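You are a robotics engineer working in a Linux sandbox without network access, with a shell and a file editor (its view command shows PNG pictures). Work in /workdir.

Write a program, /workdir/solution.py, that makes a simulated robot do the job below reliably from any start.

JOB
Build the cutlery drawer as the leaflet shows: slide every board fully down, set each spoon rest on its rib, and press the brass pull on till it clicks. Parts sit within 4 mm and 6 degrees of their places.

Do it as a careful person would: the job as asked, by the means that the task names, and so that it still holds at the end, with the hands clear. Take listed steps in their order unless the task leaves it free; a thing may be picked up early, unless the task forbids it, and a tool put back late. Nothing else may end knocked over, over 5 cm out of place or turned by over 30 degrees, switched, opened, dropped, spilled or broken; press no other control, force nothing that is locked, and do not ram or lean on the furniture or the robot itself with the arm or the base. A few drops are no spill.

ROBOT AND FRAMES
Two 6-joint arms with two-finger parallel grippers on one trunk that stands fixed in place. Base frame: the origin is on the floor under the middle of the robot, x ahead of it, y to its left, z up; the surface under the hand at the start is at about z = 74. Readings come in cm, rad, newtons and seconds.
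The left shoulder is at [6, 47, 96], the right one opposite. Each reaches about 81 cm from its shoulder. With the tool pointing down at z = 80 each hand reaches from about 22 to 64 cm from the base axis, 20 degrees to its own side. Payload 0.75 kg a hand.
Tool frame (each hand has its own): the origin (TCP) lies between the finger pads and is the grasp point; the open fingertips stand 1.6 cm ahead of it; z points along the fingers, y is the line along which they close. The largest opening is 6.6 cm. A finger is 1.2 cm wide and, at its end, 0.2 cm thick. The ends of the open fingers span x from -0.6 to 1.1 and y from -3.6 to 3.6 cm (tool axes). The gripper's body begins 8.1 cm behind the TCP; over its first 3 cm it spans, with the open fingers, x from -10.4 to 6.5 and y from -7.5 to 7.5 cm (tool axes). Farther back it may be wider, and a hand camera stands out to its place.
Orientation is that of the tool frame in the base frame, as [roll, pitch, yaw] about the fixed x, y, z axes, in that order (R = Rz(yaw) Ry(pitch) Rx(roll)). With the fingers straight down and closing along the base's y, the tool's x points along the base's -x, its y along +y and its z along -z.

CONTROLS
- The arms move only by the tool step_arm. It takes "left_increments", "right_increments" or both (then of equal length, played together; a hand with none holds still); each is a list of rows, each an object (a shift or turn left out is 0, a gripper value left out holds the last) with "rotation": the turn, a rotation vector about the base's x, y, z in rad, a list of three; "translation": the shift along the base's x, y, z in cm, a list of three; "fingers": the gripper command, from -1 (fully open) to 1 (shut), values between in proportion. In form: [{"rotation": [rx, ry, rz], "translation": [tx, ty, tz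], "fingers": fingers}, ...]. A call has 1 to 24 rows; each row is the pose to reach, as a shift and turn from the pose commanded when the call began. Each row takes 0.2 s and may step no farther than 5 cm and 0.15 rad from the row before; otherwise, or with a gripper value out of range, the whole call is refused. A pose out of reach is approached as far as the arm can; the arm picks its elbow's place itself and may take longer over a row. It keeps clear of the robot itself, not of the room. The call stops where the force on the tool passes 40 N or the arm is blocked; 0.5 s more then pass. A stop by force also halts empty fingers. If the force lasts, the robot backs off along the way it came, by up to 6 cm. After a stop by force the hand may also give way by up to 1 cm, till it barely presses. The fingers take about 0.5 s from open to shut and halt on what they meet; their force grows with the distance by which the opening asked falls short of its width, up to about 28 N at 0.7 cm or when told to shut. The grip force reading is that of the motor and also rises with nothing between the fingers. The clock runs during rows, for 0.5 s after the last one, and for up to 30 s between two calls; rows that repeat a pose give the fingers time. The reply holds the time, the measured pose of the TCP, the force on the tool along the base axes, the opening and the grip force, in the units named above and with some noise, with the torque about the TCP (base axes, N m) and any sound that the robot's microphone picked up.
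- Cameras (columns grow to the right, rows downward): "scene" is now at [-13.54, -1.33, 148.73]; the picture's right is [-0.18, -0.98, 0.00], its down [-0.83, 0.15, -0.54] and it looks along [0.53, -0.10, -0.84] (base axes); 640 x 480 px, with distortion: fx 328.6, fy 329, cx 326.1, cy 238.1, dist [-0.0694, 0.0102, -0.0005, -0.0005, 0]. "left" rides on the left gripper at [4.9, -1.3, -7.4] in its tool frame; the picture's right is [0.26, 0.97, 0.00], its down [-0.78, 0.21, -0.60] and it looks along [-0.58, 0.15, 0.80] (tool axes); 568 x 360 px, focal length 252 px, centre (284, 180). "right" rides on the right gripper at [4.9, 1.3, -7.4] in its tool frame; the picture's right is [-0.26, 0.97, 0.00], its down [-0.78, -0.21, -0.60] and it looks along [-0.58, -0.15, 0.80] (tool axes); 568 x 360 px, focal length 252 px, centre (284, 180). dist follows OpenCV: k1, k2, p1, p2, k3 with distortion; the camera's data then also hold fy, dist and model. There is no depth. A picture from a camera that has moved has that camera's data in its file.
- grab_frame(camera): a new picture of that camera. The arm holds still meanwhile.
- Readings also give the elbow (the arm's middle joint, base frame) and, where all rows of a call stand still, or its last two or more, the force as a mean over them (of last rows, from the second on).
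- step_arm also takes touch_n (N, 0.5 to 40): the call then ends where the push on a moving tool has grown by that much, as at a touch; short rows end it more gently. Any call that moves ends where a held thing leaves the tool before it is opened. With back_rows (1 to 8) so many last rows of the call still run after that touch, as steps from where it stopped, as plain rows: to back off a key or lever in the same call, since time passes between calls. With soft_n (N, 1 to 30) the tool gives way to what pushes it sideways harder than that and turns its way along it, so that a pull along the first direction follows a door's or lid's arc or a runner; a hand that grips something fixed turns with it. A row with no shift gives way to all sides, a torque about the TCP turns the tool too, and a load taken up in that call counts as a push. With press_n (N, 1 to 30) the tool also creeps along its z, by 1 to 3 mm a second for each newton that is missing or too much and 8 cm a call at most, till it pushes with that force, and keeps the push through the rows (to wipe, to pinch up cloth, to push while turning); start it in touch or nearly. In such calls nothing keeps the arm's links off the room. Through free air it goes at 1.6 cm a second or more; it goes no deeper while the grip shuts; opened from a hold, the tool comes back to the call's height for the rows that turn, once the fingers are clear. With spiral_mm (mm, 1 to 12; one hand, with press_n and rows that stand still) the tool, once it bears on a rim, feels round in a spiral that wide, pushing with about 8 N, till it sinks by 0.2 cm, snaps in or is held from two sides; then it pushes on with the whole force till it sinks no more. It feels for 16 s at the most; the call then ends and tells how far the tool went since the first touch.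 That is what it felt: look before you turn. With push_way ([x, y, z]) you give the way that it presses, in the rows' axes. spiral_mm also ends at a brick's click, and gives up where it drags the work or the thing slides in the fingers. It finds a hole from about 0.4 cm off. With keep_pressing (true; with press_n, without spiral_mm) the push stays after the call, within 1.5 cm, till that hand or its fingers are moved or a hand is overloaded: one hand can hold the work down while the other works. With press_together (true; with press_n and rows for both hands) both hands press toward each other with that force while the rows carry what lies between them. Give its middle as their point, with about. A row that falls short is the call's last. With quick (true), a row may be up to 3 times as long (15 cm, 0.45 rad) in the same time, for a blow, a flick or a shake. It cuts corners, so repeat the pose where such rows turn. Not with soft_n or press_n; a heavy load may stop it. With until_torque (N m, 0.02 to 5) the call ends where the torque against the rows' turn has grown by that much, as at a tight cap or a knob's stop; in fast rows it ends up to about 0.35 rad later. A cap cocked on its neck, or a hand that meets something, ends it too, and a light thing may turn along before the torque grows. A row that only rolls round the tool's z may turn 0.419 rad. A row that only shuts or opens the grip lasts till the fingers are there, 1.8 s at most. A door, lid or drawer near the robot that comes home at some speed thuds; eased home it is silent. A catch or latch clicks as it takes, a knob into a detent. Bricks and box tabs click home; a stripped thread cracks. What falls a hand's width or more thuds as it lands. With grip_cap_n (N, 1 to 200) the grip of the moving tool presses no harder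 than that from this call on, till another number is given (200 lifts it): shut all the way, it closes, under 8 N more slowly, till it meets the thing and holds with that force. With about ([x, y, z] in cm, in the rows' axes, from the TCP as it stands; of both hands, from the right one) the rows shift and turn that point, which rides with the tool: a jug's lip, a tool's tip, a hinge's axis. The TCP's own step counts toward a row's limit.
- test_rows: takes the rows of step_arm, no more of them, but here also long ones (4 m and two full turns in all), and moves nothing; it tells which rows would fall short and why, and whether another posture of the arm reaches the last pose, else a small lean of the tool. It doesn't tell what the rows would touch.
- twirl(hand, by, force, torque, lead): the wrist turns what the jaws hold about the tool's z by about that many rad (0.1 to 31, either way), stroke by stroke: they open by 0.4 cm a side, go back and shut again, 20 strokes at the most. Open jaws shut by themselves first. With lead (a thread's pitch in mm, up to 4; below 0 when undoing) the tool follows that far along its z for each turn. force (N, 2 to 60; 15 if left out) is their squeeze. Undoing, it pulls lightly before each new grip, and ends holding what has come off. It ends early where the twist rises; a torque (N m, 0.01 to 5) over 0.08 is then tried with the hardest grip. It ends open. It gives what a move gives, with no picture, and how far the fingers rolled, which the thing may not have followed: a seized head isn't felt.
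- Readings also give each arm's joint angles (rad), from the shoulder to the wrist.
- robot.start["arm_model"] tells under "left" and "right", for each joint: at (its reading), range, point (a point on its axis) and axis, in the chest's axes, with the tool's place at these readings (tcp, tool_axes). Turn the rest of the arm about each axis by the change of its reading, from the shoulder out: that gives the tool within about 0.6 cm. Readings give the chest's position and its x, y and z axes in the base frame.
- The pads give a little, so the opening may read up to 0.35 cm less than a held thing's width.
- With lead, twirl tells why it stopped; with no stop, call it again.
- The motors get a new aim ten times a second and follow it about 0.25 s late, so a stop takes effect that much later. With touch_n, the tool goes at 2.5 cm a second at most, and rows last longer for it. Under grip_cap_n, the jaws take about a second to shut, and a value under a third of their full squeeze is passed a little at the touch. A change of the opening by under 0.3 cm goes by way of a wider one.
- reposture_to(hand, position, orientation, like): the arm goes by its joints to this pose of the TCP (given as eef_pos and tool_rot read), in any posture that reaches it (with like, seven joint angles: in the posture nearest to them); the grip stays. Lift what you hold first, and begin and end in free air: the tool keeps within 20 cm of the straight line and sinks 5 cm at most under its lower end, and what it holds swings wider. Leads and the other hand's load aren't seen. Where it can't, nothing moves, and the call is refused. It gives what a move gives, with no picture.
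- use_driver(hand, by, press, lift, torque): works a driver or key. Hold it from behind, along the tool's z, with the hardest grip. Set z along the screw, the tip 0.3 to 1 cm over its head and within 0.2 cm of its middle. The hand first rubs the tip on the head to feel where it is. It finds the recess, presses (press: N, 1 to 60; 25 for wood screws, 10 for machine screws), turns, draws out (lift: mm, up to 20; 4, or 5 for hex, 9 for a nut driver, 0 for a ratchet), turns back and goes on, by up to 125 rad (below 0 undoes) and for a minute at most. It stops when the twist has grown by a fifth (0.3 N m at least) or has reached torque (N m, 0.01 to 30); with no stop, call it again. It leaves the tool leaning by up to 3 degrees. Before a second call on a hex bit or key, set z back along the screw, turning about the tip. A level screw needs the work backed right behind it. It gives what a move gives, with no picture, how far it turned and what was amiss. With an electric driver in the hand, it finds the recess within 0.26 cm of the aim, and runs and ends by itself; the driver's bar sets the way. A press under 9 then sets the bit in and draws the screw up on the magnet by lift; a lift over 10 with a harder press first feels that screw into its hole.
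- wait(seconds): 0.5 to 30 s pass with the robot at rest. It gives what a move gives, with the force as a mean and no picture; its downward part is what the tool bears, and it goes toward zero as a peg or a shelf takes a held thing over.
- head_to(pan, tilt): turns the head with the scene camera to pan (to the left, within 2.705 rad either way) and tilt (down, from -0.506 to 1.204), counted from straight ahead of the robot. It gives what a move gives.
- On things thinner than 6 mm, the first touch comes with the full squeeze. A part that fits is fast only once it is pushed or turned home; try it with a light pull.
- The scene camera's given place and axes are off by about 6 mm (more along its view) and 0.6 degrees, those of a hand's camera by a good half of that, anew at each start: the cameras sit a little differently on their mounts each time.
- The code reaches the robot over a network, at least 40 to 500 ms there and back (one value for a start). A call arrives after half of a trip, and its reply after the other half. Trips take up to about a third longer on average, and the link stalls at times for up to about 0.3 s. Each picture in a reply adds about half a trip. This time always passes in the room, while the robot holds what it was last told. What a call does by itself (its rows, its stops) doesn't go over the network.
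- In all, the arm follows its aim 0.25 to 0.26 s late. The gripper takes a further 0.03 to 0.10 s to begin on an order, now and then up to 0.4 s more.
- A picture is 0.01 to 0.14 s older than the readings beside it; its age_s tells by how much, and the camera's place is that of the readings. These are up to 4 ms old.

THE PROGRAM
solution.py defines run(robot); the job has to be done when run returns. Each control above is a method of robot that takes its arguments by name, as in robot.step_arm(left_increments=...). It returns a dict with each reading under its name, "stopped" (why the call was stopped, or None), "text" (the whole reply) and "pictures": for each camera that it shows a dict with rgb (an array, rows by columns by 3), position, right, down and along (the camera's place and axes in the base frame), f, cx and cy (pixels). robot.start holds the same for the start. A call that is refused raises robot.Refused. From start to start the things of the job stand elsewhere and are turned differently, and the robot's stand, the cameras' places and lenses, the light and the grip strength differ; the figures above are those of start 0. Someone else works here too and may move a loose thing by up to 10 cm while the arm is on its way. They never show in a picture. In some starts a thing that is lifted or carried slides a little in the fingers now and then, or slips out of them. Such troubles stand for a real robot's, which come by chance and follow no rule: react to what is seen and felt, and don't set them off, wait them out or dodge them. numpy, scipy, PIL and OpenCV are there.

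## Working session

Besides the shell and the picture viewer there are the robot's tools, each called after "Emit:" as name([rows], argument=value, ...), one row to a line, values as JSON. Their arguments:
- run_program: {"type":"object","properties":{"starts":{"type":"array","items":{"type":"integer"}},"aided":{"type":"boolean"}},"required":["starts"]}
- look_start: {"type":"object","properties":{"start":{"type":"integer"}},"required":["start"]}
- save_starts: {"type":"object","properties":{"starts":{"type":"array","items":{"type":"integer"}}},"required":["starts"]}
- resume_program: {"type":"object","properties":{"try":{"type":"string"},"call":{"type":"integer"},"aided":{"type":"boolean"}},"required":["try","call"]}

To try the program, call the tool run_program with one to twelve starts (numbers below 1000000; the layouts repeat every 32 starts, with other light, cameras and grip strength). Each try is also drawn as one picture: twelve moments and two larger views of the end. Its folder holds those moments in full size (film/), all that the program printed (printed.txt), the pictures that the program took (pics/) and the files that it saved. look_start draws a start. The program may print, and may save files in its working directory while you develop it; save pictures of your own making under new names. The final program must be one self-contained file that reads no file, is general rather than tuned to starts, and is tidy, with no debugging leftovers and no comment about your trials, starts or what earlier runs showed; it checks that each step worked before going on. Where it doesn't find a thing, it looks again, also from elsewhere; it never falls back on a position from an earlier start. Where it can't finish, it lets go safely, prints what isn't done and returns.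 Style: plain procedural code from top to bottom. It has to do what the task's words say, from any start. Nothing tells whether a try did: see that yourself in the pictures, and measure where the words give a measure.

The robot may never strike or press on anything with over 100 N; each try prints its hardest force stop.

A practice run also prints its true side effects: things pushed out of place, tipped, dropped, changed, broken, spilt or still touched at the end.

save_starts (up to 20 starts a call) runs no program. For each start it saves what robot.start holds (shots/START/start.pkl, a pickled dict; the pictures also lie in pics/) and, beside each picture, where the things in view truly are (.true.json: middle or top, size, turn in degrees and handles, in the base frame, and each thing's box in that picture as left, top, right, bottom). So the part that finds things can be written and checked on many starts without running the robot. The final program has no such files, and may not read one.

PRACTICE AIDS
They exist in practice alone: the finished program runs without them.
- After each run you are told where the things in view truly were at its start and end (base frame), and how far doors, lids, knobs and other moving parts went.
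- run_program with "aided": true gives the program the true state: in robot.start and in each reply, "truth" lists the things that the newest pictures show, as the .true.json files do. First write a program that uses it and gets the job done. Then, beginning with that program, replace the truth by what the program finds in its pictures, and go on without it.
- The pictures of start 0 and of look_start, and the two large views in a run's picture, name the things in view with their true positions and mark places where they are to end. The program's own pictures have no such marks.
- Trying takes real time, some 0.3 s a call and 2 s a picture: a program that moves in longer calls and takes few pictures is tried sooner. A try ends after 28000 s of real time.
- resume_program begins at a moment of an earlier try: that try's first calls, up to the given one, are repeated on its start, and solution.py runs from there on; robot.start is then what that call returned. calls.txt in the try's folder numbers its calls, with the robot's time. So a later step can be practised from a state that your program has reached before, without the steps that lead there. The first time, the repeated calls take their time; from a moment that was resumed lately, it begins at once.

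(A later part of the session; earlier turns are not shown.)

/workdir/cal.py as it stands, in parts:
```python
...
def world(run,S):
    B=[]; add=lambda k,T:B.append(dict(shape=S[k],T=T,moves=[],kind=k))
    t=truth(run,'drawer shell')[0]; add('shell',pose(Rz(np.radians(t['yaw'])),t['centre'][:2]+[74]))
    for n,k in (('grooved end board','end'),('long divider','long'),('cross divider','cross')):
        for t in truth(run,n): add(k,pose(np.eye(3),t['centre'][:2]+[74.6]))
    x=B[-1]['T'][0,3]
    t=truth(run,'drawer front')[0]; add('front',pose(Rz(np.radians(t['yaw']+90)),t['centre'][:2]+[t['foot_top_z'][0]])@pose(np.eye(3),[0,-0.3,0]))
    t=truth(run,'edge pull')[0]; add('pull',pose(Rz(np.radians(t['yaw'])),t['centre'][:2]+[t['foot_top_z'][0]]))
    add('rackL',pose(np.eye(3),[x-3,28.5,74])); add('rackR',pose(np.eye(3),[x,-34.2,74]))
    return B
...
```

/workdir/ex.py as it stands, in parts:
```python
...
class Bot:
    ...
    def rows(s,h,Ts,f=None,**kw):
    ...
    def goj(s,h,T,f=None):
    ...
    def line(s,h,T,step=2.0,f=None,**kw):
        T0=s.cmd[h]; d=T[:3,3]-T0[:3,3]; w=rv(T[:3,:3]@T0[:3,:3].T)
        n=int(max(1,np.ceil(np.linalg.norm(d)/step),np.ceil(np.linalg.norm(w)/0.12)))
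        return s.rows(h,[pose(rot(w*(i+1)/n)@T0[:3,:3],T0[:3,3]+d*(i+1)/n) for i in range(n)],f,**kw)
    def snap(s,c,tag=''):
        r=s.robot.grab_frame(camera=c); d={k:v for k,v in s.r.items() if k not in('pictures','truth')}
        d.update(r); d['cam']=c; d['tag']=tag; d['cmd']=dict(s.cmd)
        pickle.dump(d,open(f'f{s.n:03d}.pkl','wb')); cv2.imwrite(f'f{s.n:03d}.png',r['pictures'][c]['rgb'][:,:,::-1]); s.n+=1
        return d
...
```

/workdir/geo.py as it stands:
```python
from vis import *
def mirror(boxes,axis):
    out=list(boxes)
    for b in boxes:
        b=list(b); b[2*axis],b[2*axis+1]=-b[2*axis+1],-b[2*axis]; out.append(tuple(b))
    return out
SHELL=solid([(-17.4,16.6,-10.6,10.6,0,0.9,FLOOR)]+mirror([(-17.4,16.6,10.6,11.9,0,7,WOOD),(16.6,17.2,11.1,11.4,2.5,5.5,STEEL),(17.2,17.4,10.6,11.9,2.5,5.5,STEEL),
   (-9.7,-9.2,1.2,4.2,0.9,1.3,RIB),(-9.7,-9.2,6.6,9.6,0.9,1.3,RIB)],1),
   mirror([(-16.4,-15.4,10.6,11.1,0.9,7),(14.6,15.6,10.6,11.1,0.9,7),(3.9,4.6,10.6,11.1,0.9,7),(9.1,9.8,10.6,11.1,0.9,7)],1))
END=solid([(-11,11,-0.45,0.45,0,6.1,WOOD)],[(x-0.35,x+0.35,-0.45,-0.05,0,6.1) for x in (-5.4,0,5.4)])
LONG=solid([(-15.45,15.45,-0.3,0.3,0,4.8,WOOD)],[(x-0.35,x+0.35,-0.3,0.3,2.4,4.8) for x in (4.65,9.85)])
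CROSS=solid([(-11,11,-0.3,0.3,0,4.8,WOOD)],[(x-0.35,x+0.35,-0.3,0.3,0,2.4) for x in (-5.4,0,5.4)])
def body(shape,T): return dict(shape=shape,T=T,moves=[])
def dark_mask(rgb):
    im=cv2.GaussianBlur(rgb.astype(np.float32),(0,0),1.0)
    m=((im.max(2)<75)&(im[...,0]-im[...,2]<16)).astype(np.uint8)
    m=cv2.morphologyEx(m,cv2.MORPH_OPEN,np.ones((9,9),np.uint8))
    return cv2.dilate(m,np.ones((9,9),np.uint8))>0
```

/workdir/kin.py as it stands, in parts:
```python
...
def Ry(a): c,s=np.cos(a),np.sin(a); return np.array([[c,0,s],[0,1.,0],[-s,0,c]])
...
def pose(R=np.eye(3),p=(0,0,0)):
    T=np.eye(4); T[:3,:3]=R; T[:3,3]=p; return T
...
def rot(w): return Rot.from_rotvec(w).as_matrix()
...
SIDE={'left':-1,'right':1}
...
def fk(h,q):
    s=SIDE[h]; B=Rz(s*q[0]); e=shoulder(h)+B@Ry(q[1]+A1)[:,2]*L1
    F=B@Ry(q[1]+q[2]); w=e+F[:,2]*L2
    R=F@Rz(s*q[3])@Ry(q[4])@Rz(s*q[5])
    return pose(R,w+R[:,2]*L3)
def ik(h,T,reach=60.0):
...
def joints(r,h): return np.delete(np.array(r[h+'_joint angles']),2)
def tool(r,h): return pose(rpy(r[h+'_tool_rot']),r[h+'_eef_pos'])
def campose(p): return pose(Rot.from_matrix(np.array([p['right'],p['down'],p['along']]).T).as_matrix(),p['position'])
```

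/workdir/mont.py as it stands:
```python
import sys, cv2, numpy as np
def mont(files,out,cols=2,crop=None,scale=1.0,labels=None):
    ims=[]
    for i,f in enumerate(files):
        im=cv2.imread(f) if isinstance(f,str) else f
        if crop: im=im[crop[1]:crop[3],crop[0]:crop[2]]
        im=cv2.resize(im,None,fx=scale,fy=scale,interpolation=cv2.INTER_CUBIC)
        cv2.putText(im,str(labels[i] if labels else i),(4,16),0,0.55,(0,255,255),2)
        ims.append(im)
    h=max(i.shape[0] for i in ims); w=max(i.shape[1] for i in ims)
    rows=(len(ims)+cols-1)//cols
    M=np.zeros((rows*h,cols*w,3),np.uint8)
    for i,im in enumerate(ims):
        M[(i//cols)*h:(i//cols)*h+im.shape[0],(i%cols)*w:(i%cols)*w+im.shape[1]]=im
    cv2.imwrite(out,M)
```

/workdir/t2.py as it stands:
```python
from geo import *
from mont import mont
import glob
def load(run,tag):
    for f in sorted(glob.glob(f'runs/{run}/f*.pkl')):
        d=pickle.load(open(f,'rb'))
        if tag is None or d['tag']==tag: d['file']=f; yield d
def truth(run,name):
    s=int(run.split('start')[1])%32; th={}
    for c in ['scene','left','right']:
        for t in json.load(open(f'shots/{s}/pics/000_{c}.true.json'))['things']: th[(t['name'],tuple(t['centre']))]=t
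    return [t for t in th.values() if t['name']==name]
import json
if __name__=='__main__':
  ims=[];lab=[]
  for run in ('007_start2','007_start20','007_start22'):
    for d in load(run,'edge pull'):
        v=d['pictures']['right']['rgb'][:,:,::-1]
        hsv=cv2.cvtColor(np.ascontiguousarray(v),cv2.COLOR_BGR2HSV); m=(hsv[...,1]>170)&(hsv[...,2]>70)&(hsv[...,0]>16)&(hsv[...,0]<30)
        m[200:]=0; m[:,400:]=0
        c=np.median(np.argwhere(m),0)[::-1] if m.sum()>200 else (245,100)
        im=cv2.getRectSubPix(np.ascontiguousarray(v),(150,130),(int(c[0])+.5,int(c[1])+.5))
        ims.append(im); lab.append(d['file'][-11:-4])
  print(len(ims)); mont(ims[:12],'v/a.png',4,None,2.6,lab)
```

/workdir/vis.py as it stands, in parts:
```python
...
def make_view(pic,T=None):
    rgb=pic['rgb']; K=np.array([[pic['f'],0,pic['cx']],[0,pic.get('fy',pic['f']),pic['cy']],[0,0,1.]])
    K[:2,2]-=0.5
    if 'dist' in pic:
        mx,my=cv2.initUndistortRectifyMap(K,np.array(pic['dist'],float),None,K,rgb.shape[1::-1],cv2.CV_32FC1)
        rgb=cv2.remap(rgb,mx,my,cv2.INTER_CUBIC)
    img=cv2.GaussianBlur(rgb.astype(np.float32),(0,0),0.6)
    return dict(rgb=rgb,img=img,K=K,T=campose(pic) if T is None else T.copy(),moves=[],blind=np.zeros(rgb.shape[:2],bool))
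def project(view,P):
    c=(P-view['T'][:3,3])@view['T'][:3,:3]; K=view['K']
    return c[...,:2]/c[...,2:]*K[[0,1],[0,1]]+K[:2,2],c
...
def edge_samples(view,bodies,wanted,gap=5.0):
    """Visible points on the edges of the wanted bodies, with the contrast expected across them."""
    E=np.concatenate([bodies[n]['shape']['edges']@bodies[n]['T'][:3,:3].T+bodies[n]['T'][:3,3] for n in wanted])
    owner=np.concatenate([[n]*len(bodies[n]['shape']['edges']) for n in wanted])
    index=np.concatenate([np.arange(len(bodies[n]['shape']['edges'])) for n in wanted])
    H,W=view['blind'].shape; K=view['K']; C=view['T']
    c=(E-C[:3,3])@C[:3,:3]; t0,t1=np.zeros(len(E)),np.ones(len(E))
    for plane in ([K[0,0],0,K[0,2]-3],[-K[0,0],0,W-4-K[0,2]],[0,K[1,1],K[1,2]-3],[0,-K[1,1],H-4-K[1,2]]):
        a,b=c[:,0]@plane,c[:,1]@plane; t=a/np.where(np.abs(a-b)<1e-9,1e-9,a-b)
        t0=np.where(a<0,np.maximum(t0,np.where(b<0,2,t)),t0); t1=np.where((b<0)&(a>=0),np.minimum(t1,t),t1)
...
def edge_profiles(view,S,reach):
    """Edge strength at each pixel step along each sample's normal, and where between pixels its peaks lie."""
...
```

View /workdir/v/a.png

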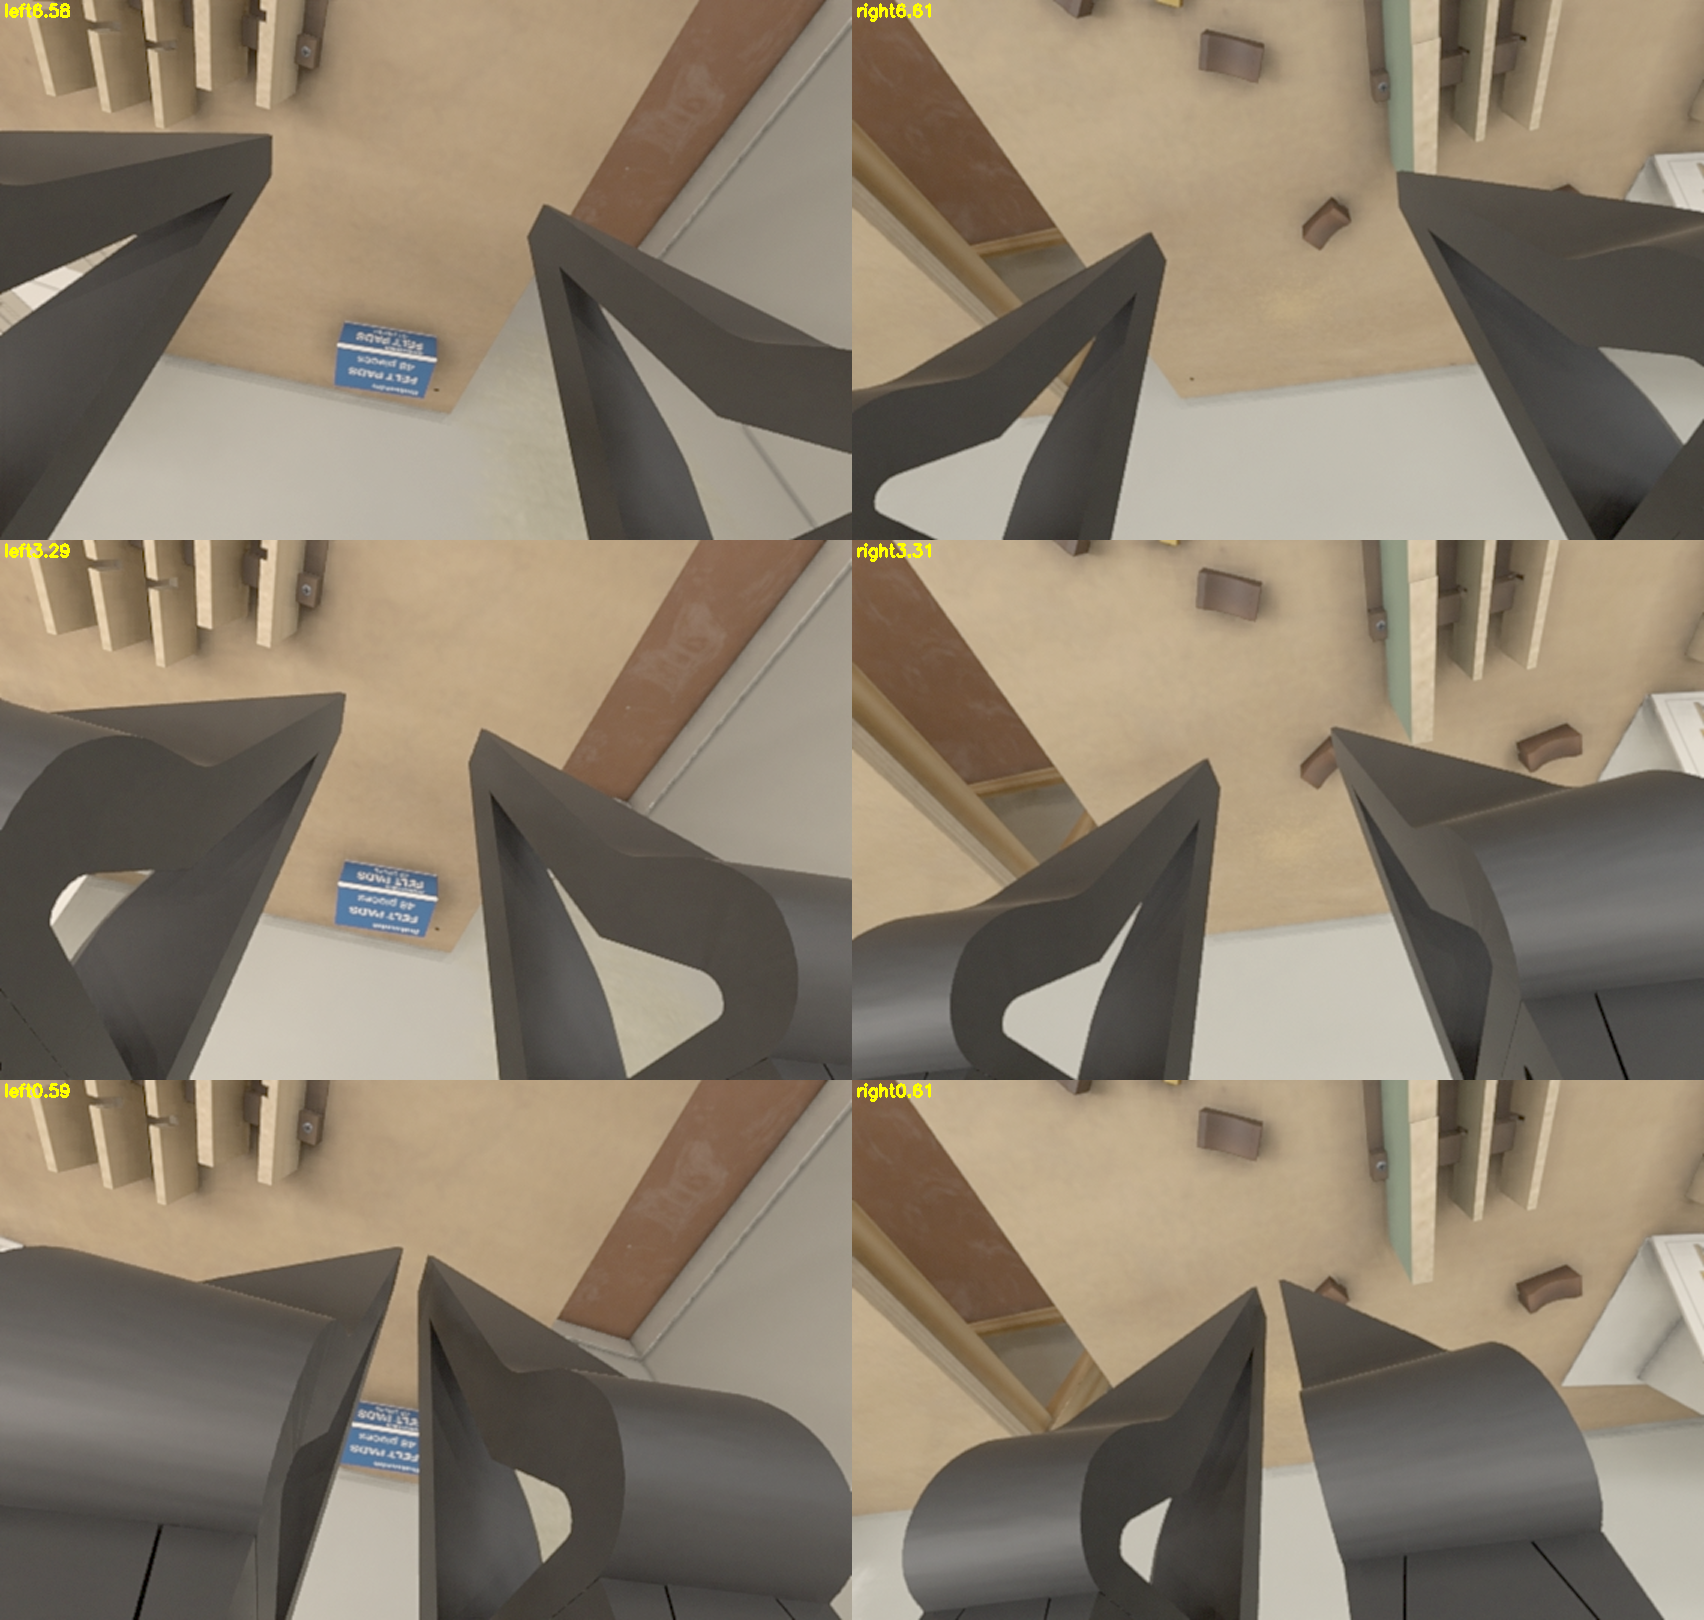

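```bash
cd /workdir
cat > calf.py <<'E'
from t2 import *
from scipy.optimize import least_squares
MOUNT={'left':pose(rot([-0.544,-0.418,1.264]),[4.85,-1.27,-7.37]),'right':pose(rot([-0.449,-0.582,1.759]),[4.85,1.28,-7.39])}
def lines(p,w,s):
    xa,xb,t,zt,ka,kb,kt,yi,ki=p; L=4.5
    P=lambda x,y,z:np.array([x,s*(w/2+yi+y),z])
    return [(P(xb,0,zt),P(xb+kb*L,ki*L,zt-L)),(P(xa,t,zt),P(xa-ka*L*.6,t+kt*L*.6,zt-L*.6)),(P(xa,0,zt),P(xb,0,zt))]
data=[]
for s in range(32):
    d=pickle.load(open(f'shots/{s}/start.pkl','rb'))
    for h in SIDE: data.append(((s,h),h,6.6,make_view(d['pictures'][h])))
for s in (2,20,22):
    for d in load(f'007_start{s}','fingers'):
        h=d['cam']; w=d[h+'_gripper_width']
        if 2<w<6: data.append(((s,h),h,w,make_view(d['pictures'][h])))
keys=sorted({k for k,*_ in data}); p=np.array([-0.6,0.6,0.2,1.6,0.25,0.25,0.4,0.0,0.0]); mt={k:np.zeros(3) for k in keys}
def geom(p,m,h,w,v):
    v['T']=pose(np.eye(3),m)@MOUNT[h]; out=[]
    for s in (-1,1):
        c=project(v,np.array([0,s*(w/2+0.5),-0.5]))[0]
        for n,(a,b) in enumerate(lines(p,w,s)):
            if n==2 and abs(s*w/2-MOUNT[h][1,3])<1.5: continue
            t=np.linspace(0.2,0.8,4) if n==2 else np.linspace(0.06,1,14); uv=project(v,a+t[:,None]*(b-a))[0]
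            tg=uv[-1]-uv[0]; tg/=np.linalg.norm(tg); nr=tg[::-1]*[-1,1]
            if n==2: nr*=np.sign(-nr[0]*s)
            elif n==0: nr*=np.sign(-nr[0]*s)
            else: nr*=np.sign(-nr[1])
            out.append(np.c_[uv,np.tile(nr,(len(t),1))])
    return np.vstack(out)
for it,R in enumerate([40,25,12,6,4,3,3]):
    obs=[]
    for k,h,w,v in data:
        g=geom(p,mt[k],h,w,v); S=dict(uv=g[:,:2],normal=g[:,2:],tangent=g[:,[3,2]]*[1,-1],half=np.full(len(g),2.),sign=np.ones(len(g)))
        st,sh,_=edge_profiles(v,S,R); st=st*np.abs(S['contrast']); i=st.argmax(1); n=np.arange(len(g))
        obs.append((g[:,:2]+g[:,2:]*(i-R+sh[n,i])[:,None],(st[n,i]>0.25)*1.0))
    A=np.zeros((9+3*len(keys),)*2); b=np.zeros(len(A)); rs=[]
    for (k,h,w,v),(o,wt) in zip(data,obs):
        def f(x): g=geom(x[:9],x[9:],h,w,v); return ((g[:,:2]-o)*g[:,2:]).sum(1)
        x=np.r_[p,mt[k]]; r=f(x); J=np.array([(f(x+1e-4*e)-r)/1e-4 for e in np.eye(12)]).T; ww=wt/(1+(r/(R/3))**2)**2/(R/3)**2
        c=np.r_[np.arange(9),9+3*keys.index(k)+np.arange(3)]; A[np.ix_(c,c)]+=J.T@(J*ww[:,None]); b[c]-=J.T@(ww*r); rs.append(r[wt>0])
    A[np.arange(9),np.arange(9)]+=4; A[np.arange(9,len(A)),np.arange(9,len(A))]+=10; b[9:]-=10*np.concatenate([mt[k] for k in keys])
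    x=np.linalg.solve(A,b); p=p+x[:9]
    for i,k in enumerate(keys): mt[k]=mt[k]+x[9+3*i:12+3*i]
    print(p,np.median(np.abs(np.concatenate(rs))))
M=np.array([mt[k] for k in keys]); print(M.mean(0),M.std(0))
for s in (23,2,20,22): print(s,mt[(s,'left')],mt[(s,'right')])
E
python3 calf.py
cat > solution.py <<'E'
import sys; sys.path.insert(0,'/workdir')
from ex import *
def run(robot):
    t0=time.time(); b=Bot(robot); h='right'; log=[]
    def rep(tag):
        q=ik(h,tool(b.r,h),60.58); log.append((tag,ik(h,b.cmd[h],60.58),q,b.r['time_s'],b.r[h+'_force']))
    T=pose(Ry(np.pi),[38,-12,90]); b.goj(h,T); q0=ik(h,T); rep('start')
    for k in range(4): b.r=robot.wait(seconds=1.5); rep('wait')
    steps=[6]*8+[-6]*12+[6]*8+[25,-50,25,2,2,2,2,-25,-2,-2,-2,-2]
    q=q0.copy()
    for d in steps:
        q=q+d*0.001; b.rows(h,[fk(h,q)]); rep('step')
    for k in range(3): b.r=robot.wait(seconds=2); rep('wait')
    pickle.dump(log,open('log.pkl','wb'))
    for l in log: print(l[0],((l[1]-q0)*1000)[0].round(),((l[2]-q0)*1000).round(1),'err',((l[2]-l[1])*1000).round(1),l[3])
    # is the shell loose?  push a side wall gently sideways with shut fingers
    tr=robot.start['truth']; tr=tr['things'] if isinstance(tr,dict) else tr
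    sh=[t for t in tr if t['name']=='drawer shell'][0]; c=np.array(sh['centre'])
    T=pose(Ry(np.pi),[c[0],c[1]-16,90]); b.goj(h,T,1); T[2,3]=80; b.line(h,T.copy()); T[1,3]+=11; r=b.line(h,T.copy(),0.5); print(r['text'][:0],r[h+'_force'],r[h+'_eef_pos'])
    T[1,3]-=3; b.line(h,T.copy()); T[2,3]=92; b.line(h,T.copy()); b.snap('scene')
E
```

```text
[-0.433  0.152  0.176  1.798 -0.414  0.207 -0.093  0.07  -0.022] 17.738151624798775
[-0.191 -0.241  0.007  1.875 -0.282  0.26  -0.004  0.101 -0.046] 11.867262519896023
[-0.217 -0.381 -0.071  1.829 -0.234  0.295  0.091  0.088 -0.054] 3.8785556852817566
[-0.306 -0.41   0.141  1.766 -0.253  0.306  0.027  0.077 -0.052] 1.774436242878437
[-0.251 -0.408  0.122  1.687 -0.234  0.313  0.037  0.071 -0.054] 1.156929008662691
[-0.221 -0.404  0.099  1.653 -0.222  0.317  0.049  0.065 -0.055] 0.7673835009336283
[-0.194 -0.401  0.079  1.626 -0.212  0.321  0.06   0.058 -0.057] 0.6654251068830425
[-0.    -0.001  0.   ] [0.217 0.215 0.204]
23 [ 0.105  0.257 -0.327] [ 0.248  0.021 -0.083]
2 [ 0.331 -0.079 -0.056] [ 0.226 -0.241  0.303]
20 [-0.527  0.589  0.201] [0.25  0.128 0.093]
22 [-0.259  0.33   0.156] [ 0.061 -0.218  0.182]
```

Emit:
run_program(starts=[20], aided=true)

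```text
start 20: the program crashed; ended at 35 s after 35 calls; force stops 0; side effects: none; picture: runs/009_start20/film.png
truly, at the start (base frame, cm): drawer shell middle [41.4, -2.5, 77.5], turned -1.0 degrees; grooved end board middle [39.5, 36.5, 77.6], turned -90.0 degrees; grooved end board middle [39.5, 32.5, 77.6], turned -90.0 degrees; long divider middle [39.5, 28.5, 77.0], turned 0.0 degrees; long divider middle [39.5, 24.7, 77.0], turned 0.0 degrees; long divider middle [39.5, 20.9, 77.0], turned 0.0 degrees; cross divider middle [42.5, -30.0, 77.0], turned -90.0 degrees; cross divider middle [42.5, -33.8, 77.0], turned -90.0 degrees; spoon rest middle [36.8, -61.6, 75.3], turned -46.0 degrees; spoon rest middle [44.2, -51.1, 75.3], turned 154.0 degrees; spoon rest middle [64.0, -24.8, 75.3], turned -165.0 degrees; spoon rest middle [60.9, -46.5, 75.3], turned -142.0 degrees; drawer front middle [42.5, -38.5, 78.8], turned -90.0 degrees; edge pull middle [37.3, -54.4, 74.8], turned -118.0 degrees
truly, at the end (base frame, cm): drawer shell middle [41.4, -2.5, 77.5], turned -1.0 degrees; grooved end board middle [39.5, 36.5, 77.6], turned -90.0 degrees; grooved end board middle [39.5, 32.5, 77.6], turned -90.0 degrees; long divider middle [39.5, 28.5, 77.0], turned 0.0 degrees; long divider middle [39.5, 24.7, 77.0], turned 0.0 degrees; long divider middle [39.5, 20.9, 77.0], turned 0.0 degrees; cross divider middle [42.5, -30.0, 77.0], turned -90.0 degrees; cross divider middle [42.5, -33.8, 77.0], turned -90.0 degrees; spoon rest middle [36.8, -61.6, 75.3], turned -46.0 degrees; spoon rest middle [44.2, -51.1, 75.3], turned 154.0 degrees; spoon rest middle [64.0, -24.8, 75.3], turned -165.0 degrees; spoon rest middle [60.9, -46.5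, 75.3], turned -142.0 degrees; drawer front middle [42.5, -38.5, 78.8], turned -90.0 degrees; edge pull middle [37.3, -54.4, 74.8], turned -118.0 degrees; drawer leaflet middle [73.8, 2.6, 87.3], turned -100.0 degrees
Traceback (most recent call last):
  File "solution.py", line 12, in run
    q=q+d*0.001; b.rows(h,[fk(h,q)]); rep('step')
                 ~~~~~~^^^^^^^^^^^^^
  File "/workdir/ex.py", line 14, in rows
    s.r=s.robot.step_arm(**{h+'_increments':rows},**kw); s.cmd[h]=T
        ~~~~~~~~~~~~~~~~^^^^^^^^^^^^^^^^^^^^^^^^^^^^^^^
Refused: row 1 steps farther than a row can; nothing moved
```

```bash
cd /workdir; cat runs/009_start20/printed.txt | head -32 | sed 's/  */ /g'
```

```text
Traceback (most recent call last):
 File "solution.py", line 12, in run
 q=q+d*0.001; b.rows(h,[fk(h,q)]); rep('step')
 ~~~~~~^^^^^^^^^^^^^
 File "/workdir/ex.py", line 14, in rows
 s.r=s.robot.step_arm(**{h+'_increments':rows},**kw); s.cmd[h]=T
 ~~~~~~~~~~~~~~~~^^^^^^^^^^^^^^^^^^^^^^^^^^^^^^^
Refused: row 1 steps farther than a row can; nothing moved
```

```bash
cd /workdir && ls && wc -l *.py && cat solution.py
```

```text
__pycache__
cal.json
cal.pkl
cal.py
calf.py
ex.py
geo.py
kin.py
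mont.py
pics
runs
shots
solution.py
start0
t1.py
t2.py
t3.py
v
vis.py
   81 cal.py
   46 calf.py
   52 ex.py
   18 geo.py
   34 kin.py
   15 mont.py
   20 solution.py
   11 t1.py
   24 t2.py
   30 t3.py
  194 vis.py
  525 total
import sys; sys.path.insert(0,'/workdir')
from ex import *
def run(robot):
    t0=time.time(); b=Bot(robot); h='right'; log=[]
    def rep(tag):
        q=ik(h,tool(b.r,h),60.58); log.append((tag,ik(h,b.cmd[h],60.58),q,b.r['time_s'],b.r[h+'_force']))
    T=pose(Ry(np.pi),[38,-12,90]); b.goj(h,T); q0=ik(h,T); rep('start')
    for k in range(4): b.r=robot.wait(seconds=1.5); rep('wait')
    steps=[6]*8+[-6]*12+[6]*8+[25,-50,25,2,2,2,2,-25,-2,-2,-2,-2]
    q=q0.copy()
    for d in steps:
        q=q+d*0.001; b.rows(h,[fk(h,q)]); rep('step')
    for k in range(3): b.r=robot.wait(seconds=2); rep('wait')
    pickle.dump(log,open('log.pkl','wb'))
    for l in log: print(l[0],((l[1]-q0)*1000)[0].round(),((l[2]-q0)*1000).round(1),'err',((l[2]-l[1])*1000).round(1),l[3])
    # is the shell loose?  push a side wall gently sideways with shut fingers
    tr=robot.start['truth']; tr=tr['things'] if isinstance(tr,dict) else tr
    sh=[t for t in tr if t['name']=='drawer shell'][0]; c=np.array(sh['centre'])
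    T=pose(Ry(np.pi),[c[0],c[1]-16,90]); b.goj(h,T,1); T[2,3]=80; b.line(h,T.copy()); T[1,3]+=11; r=b.line(h,T.copy(),0.5); print(r['text'][:0],r[h+'_force'],r[h+'_eef_pos'])
    T[1,3]-=3; b.line(h,T.copy()); T[2,3]=92; b.line(h,T.copy()); b.snap('scene')
```

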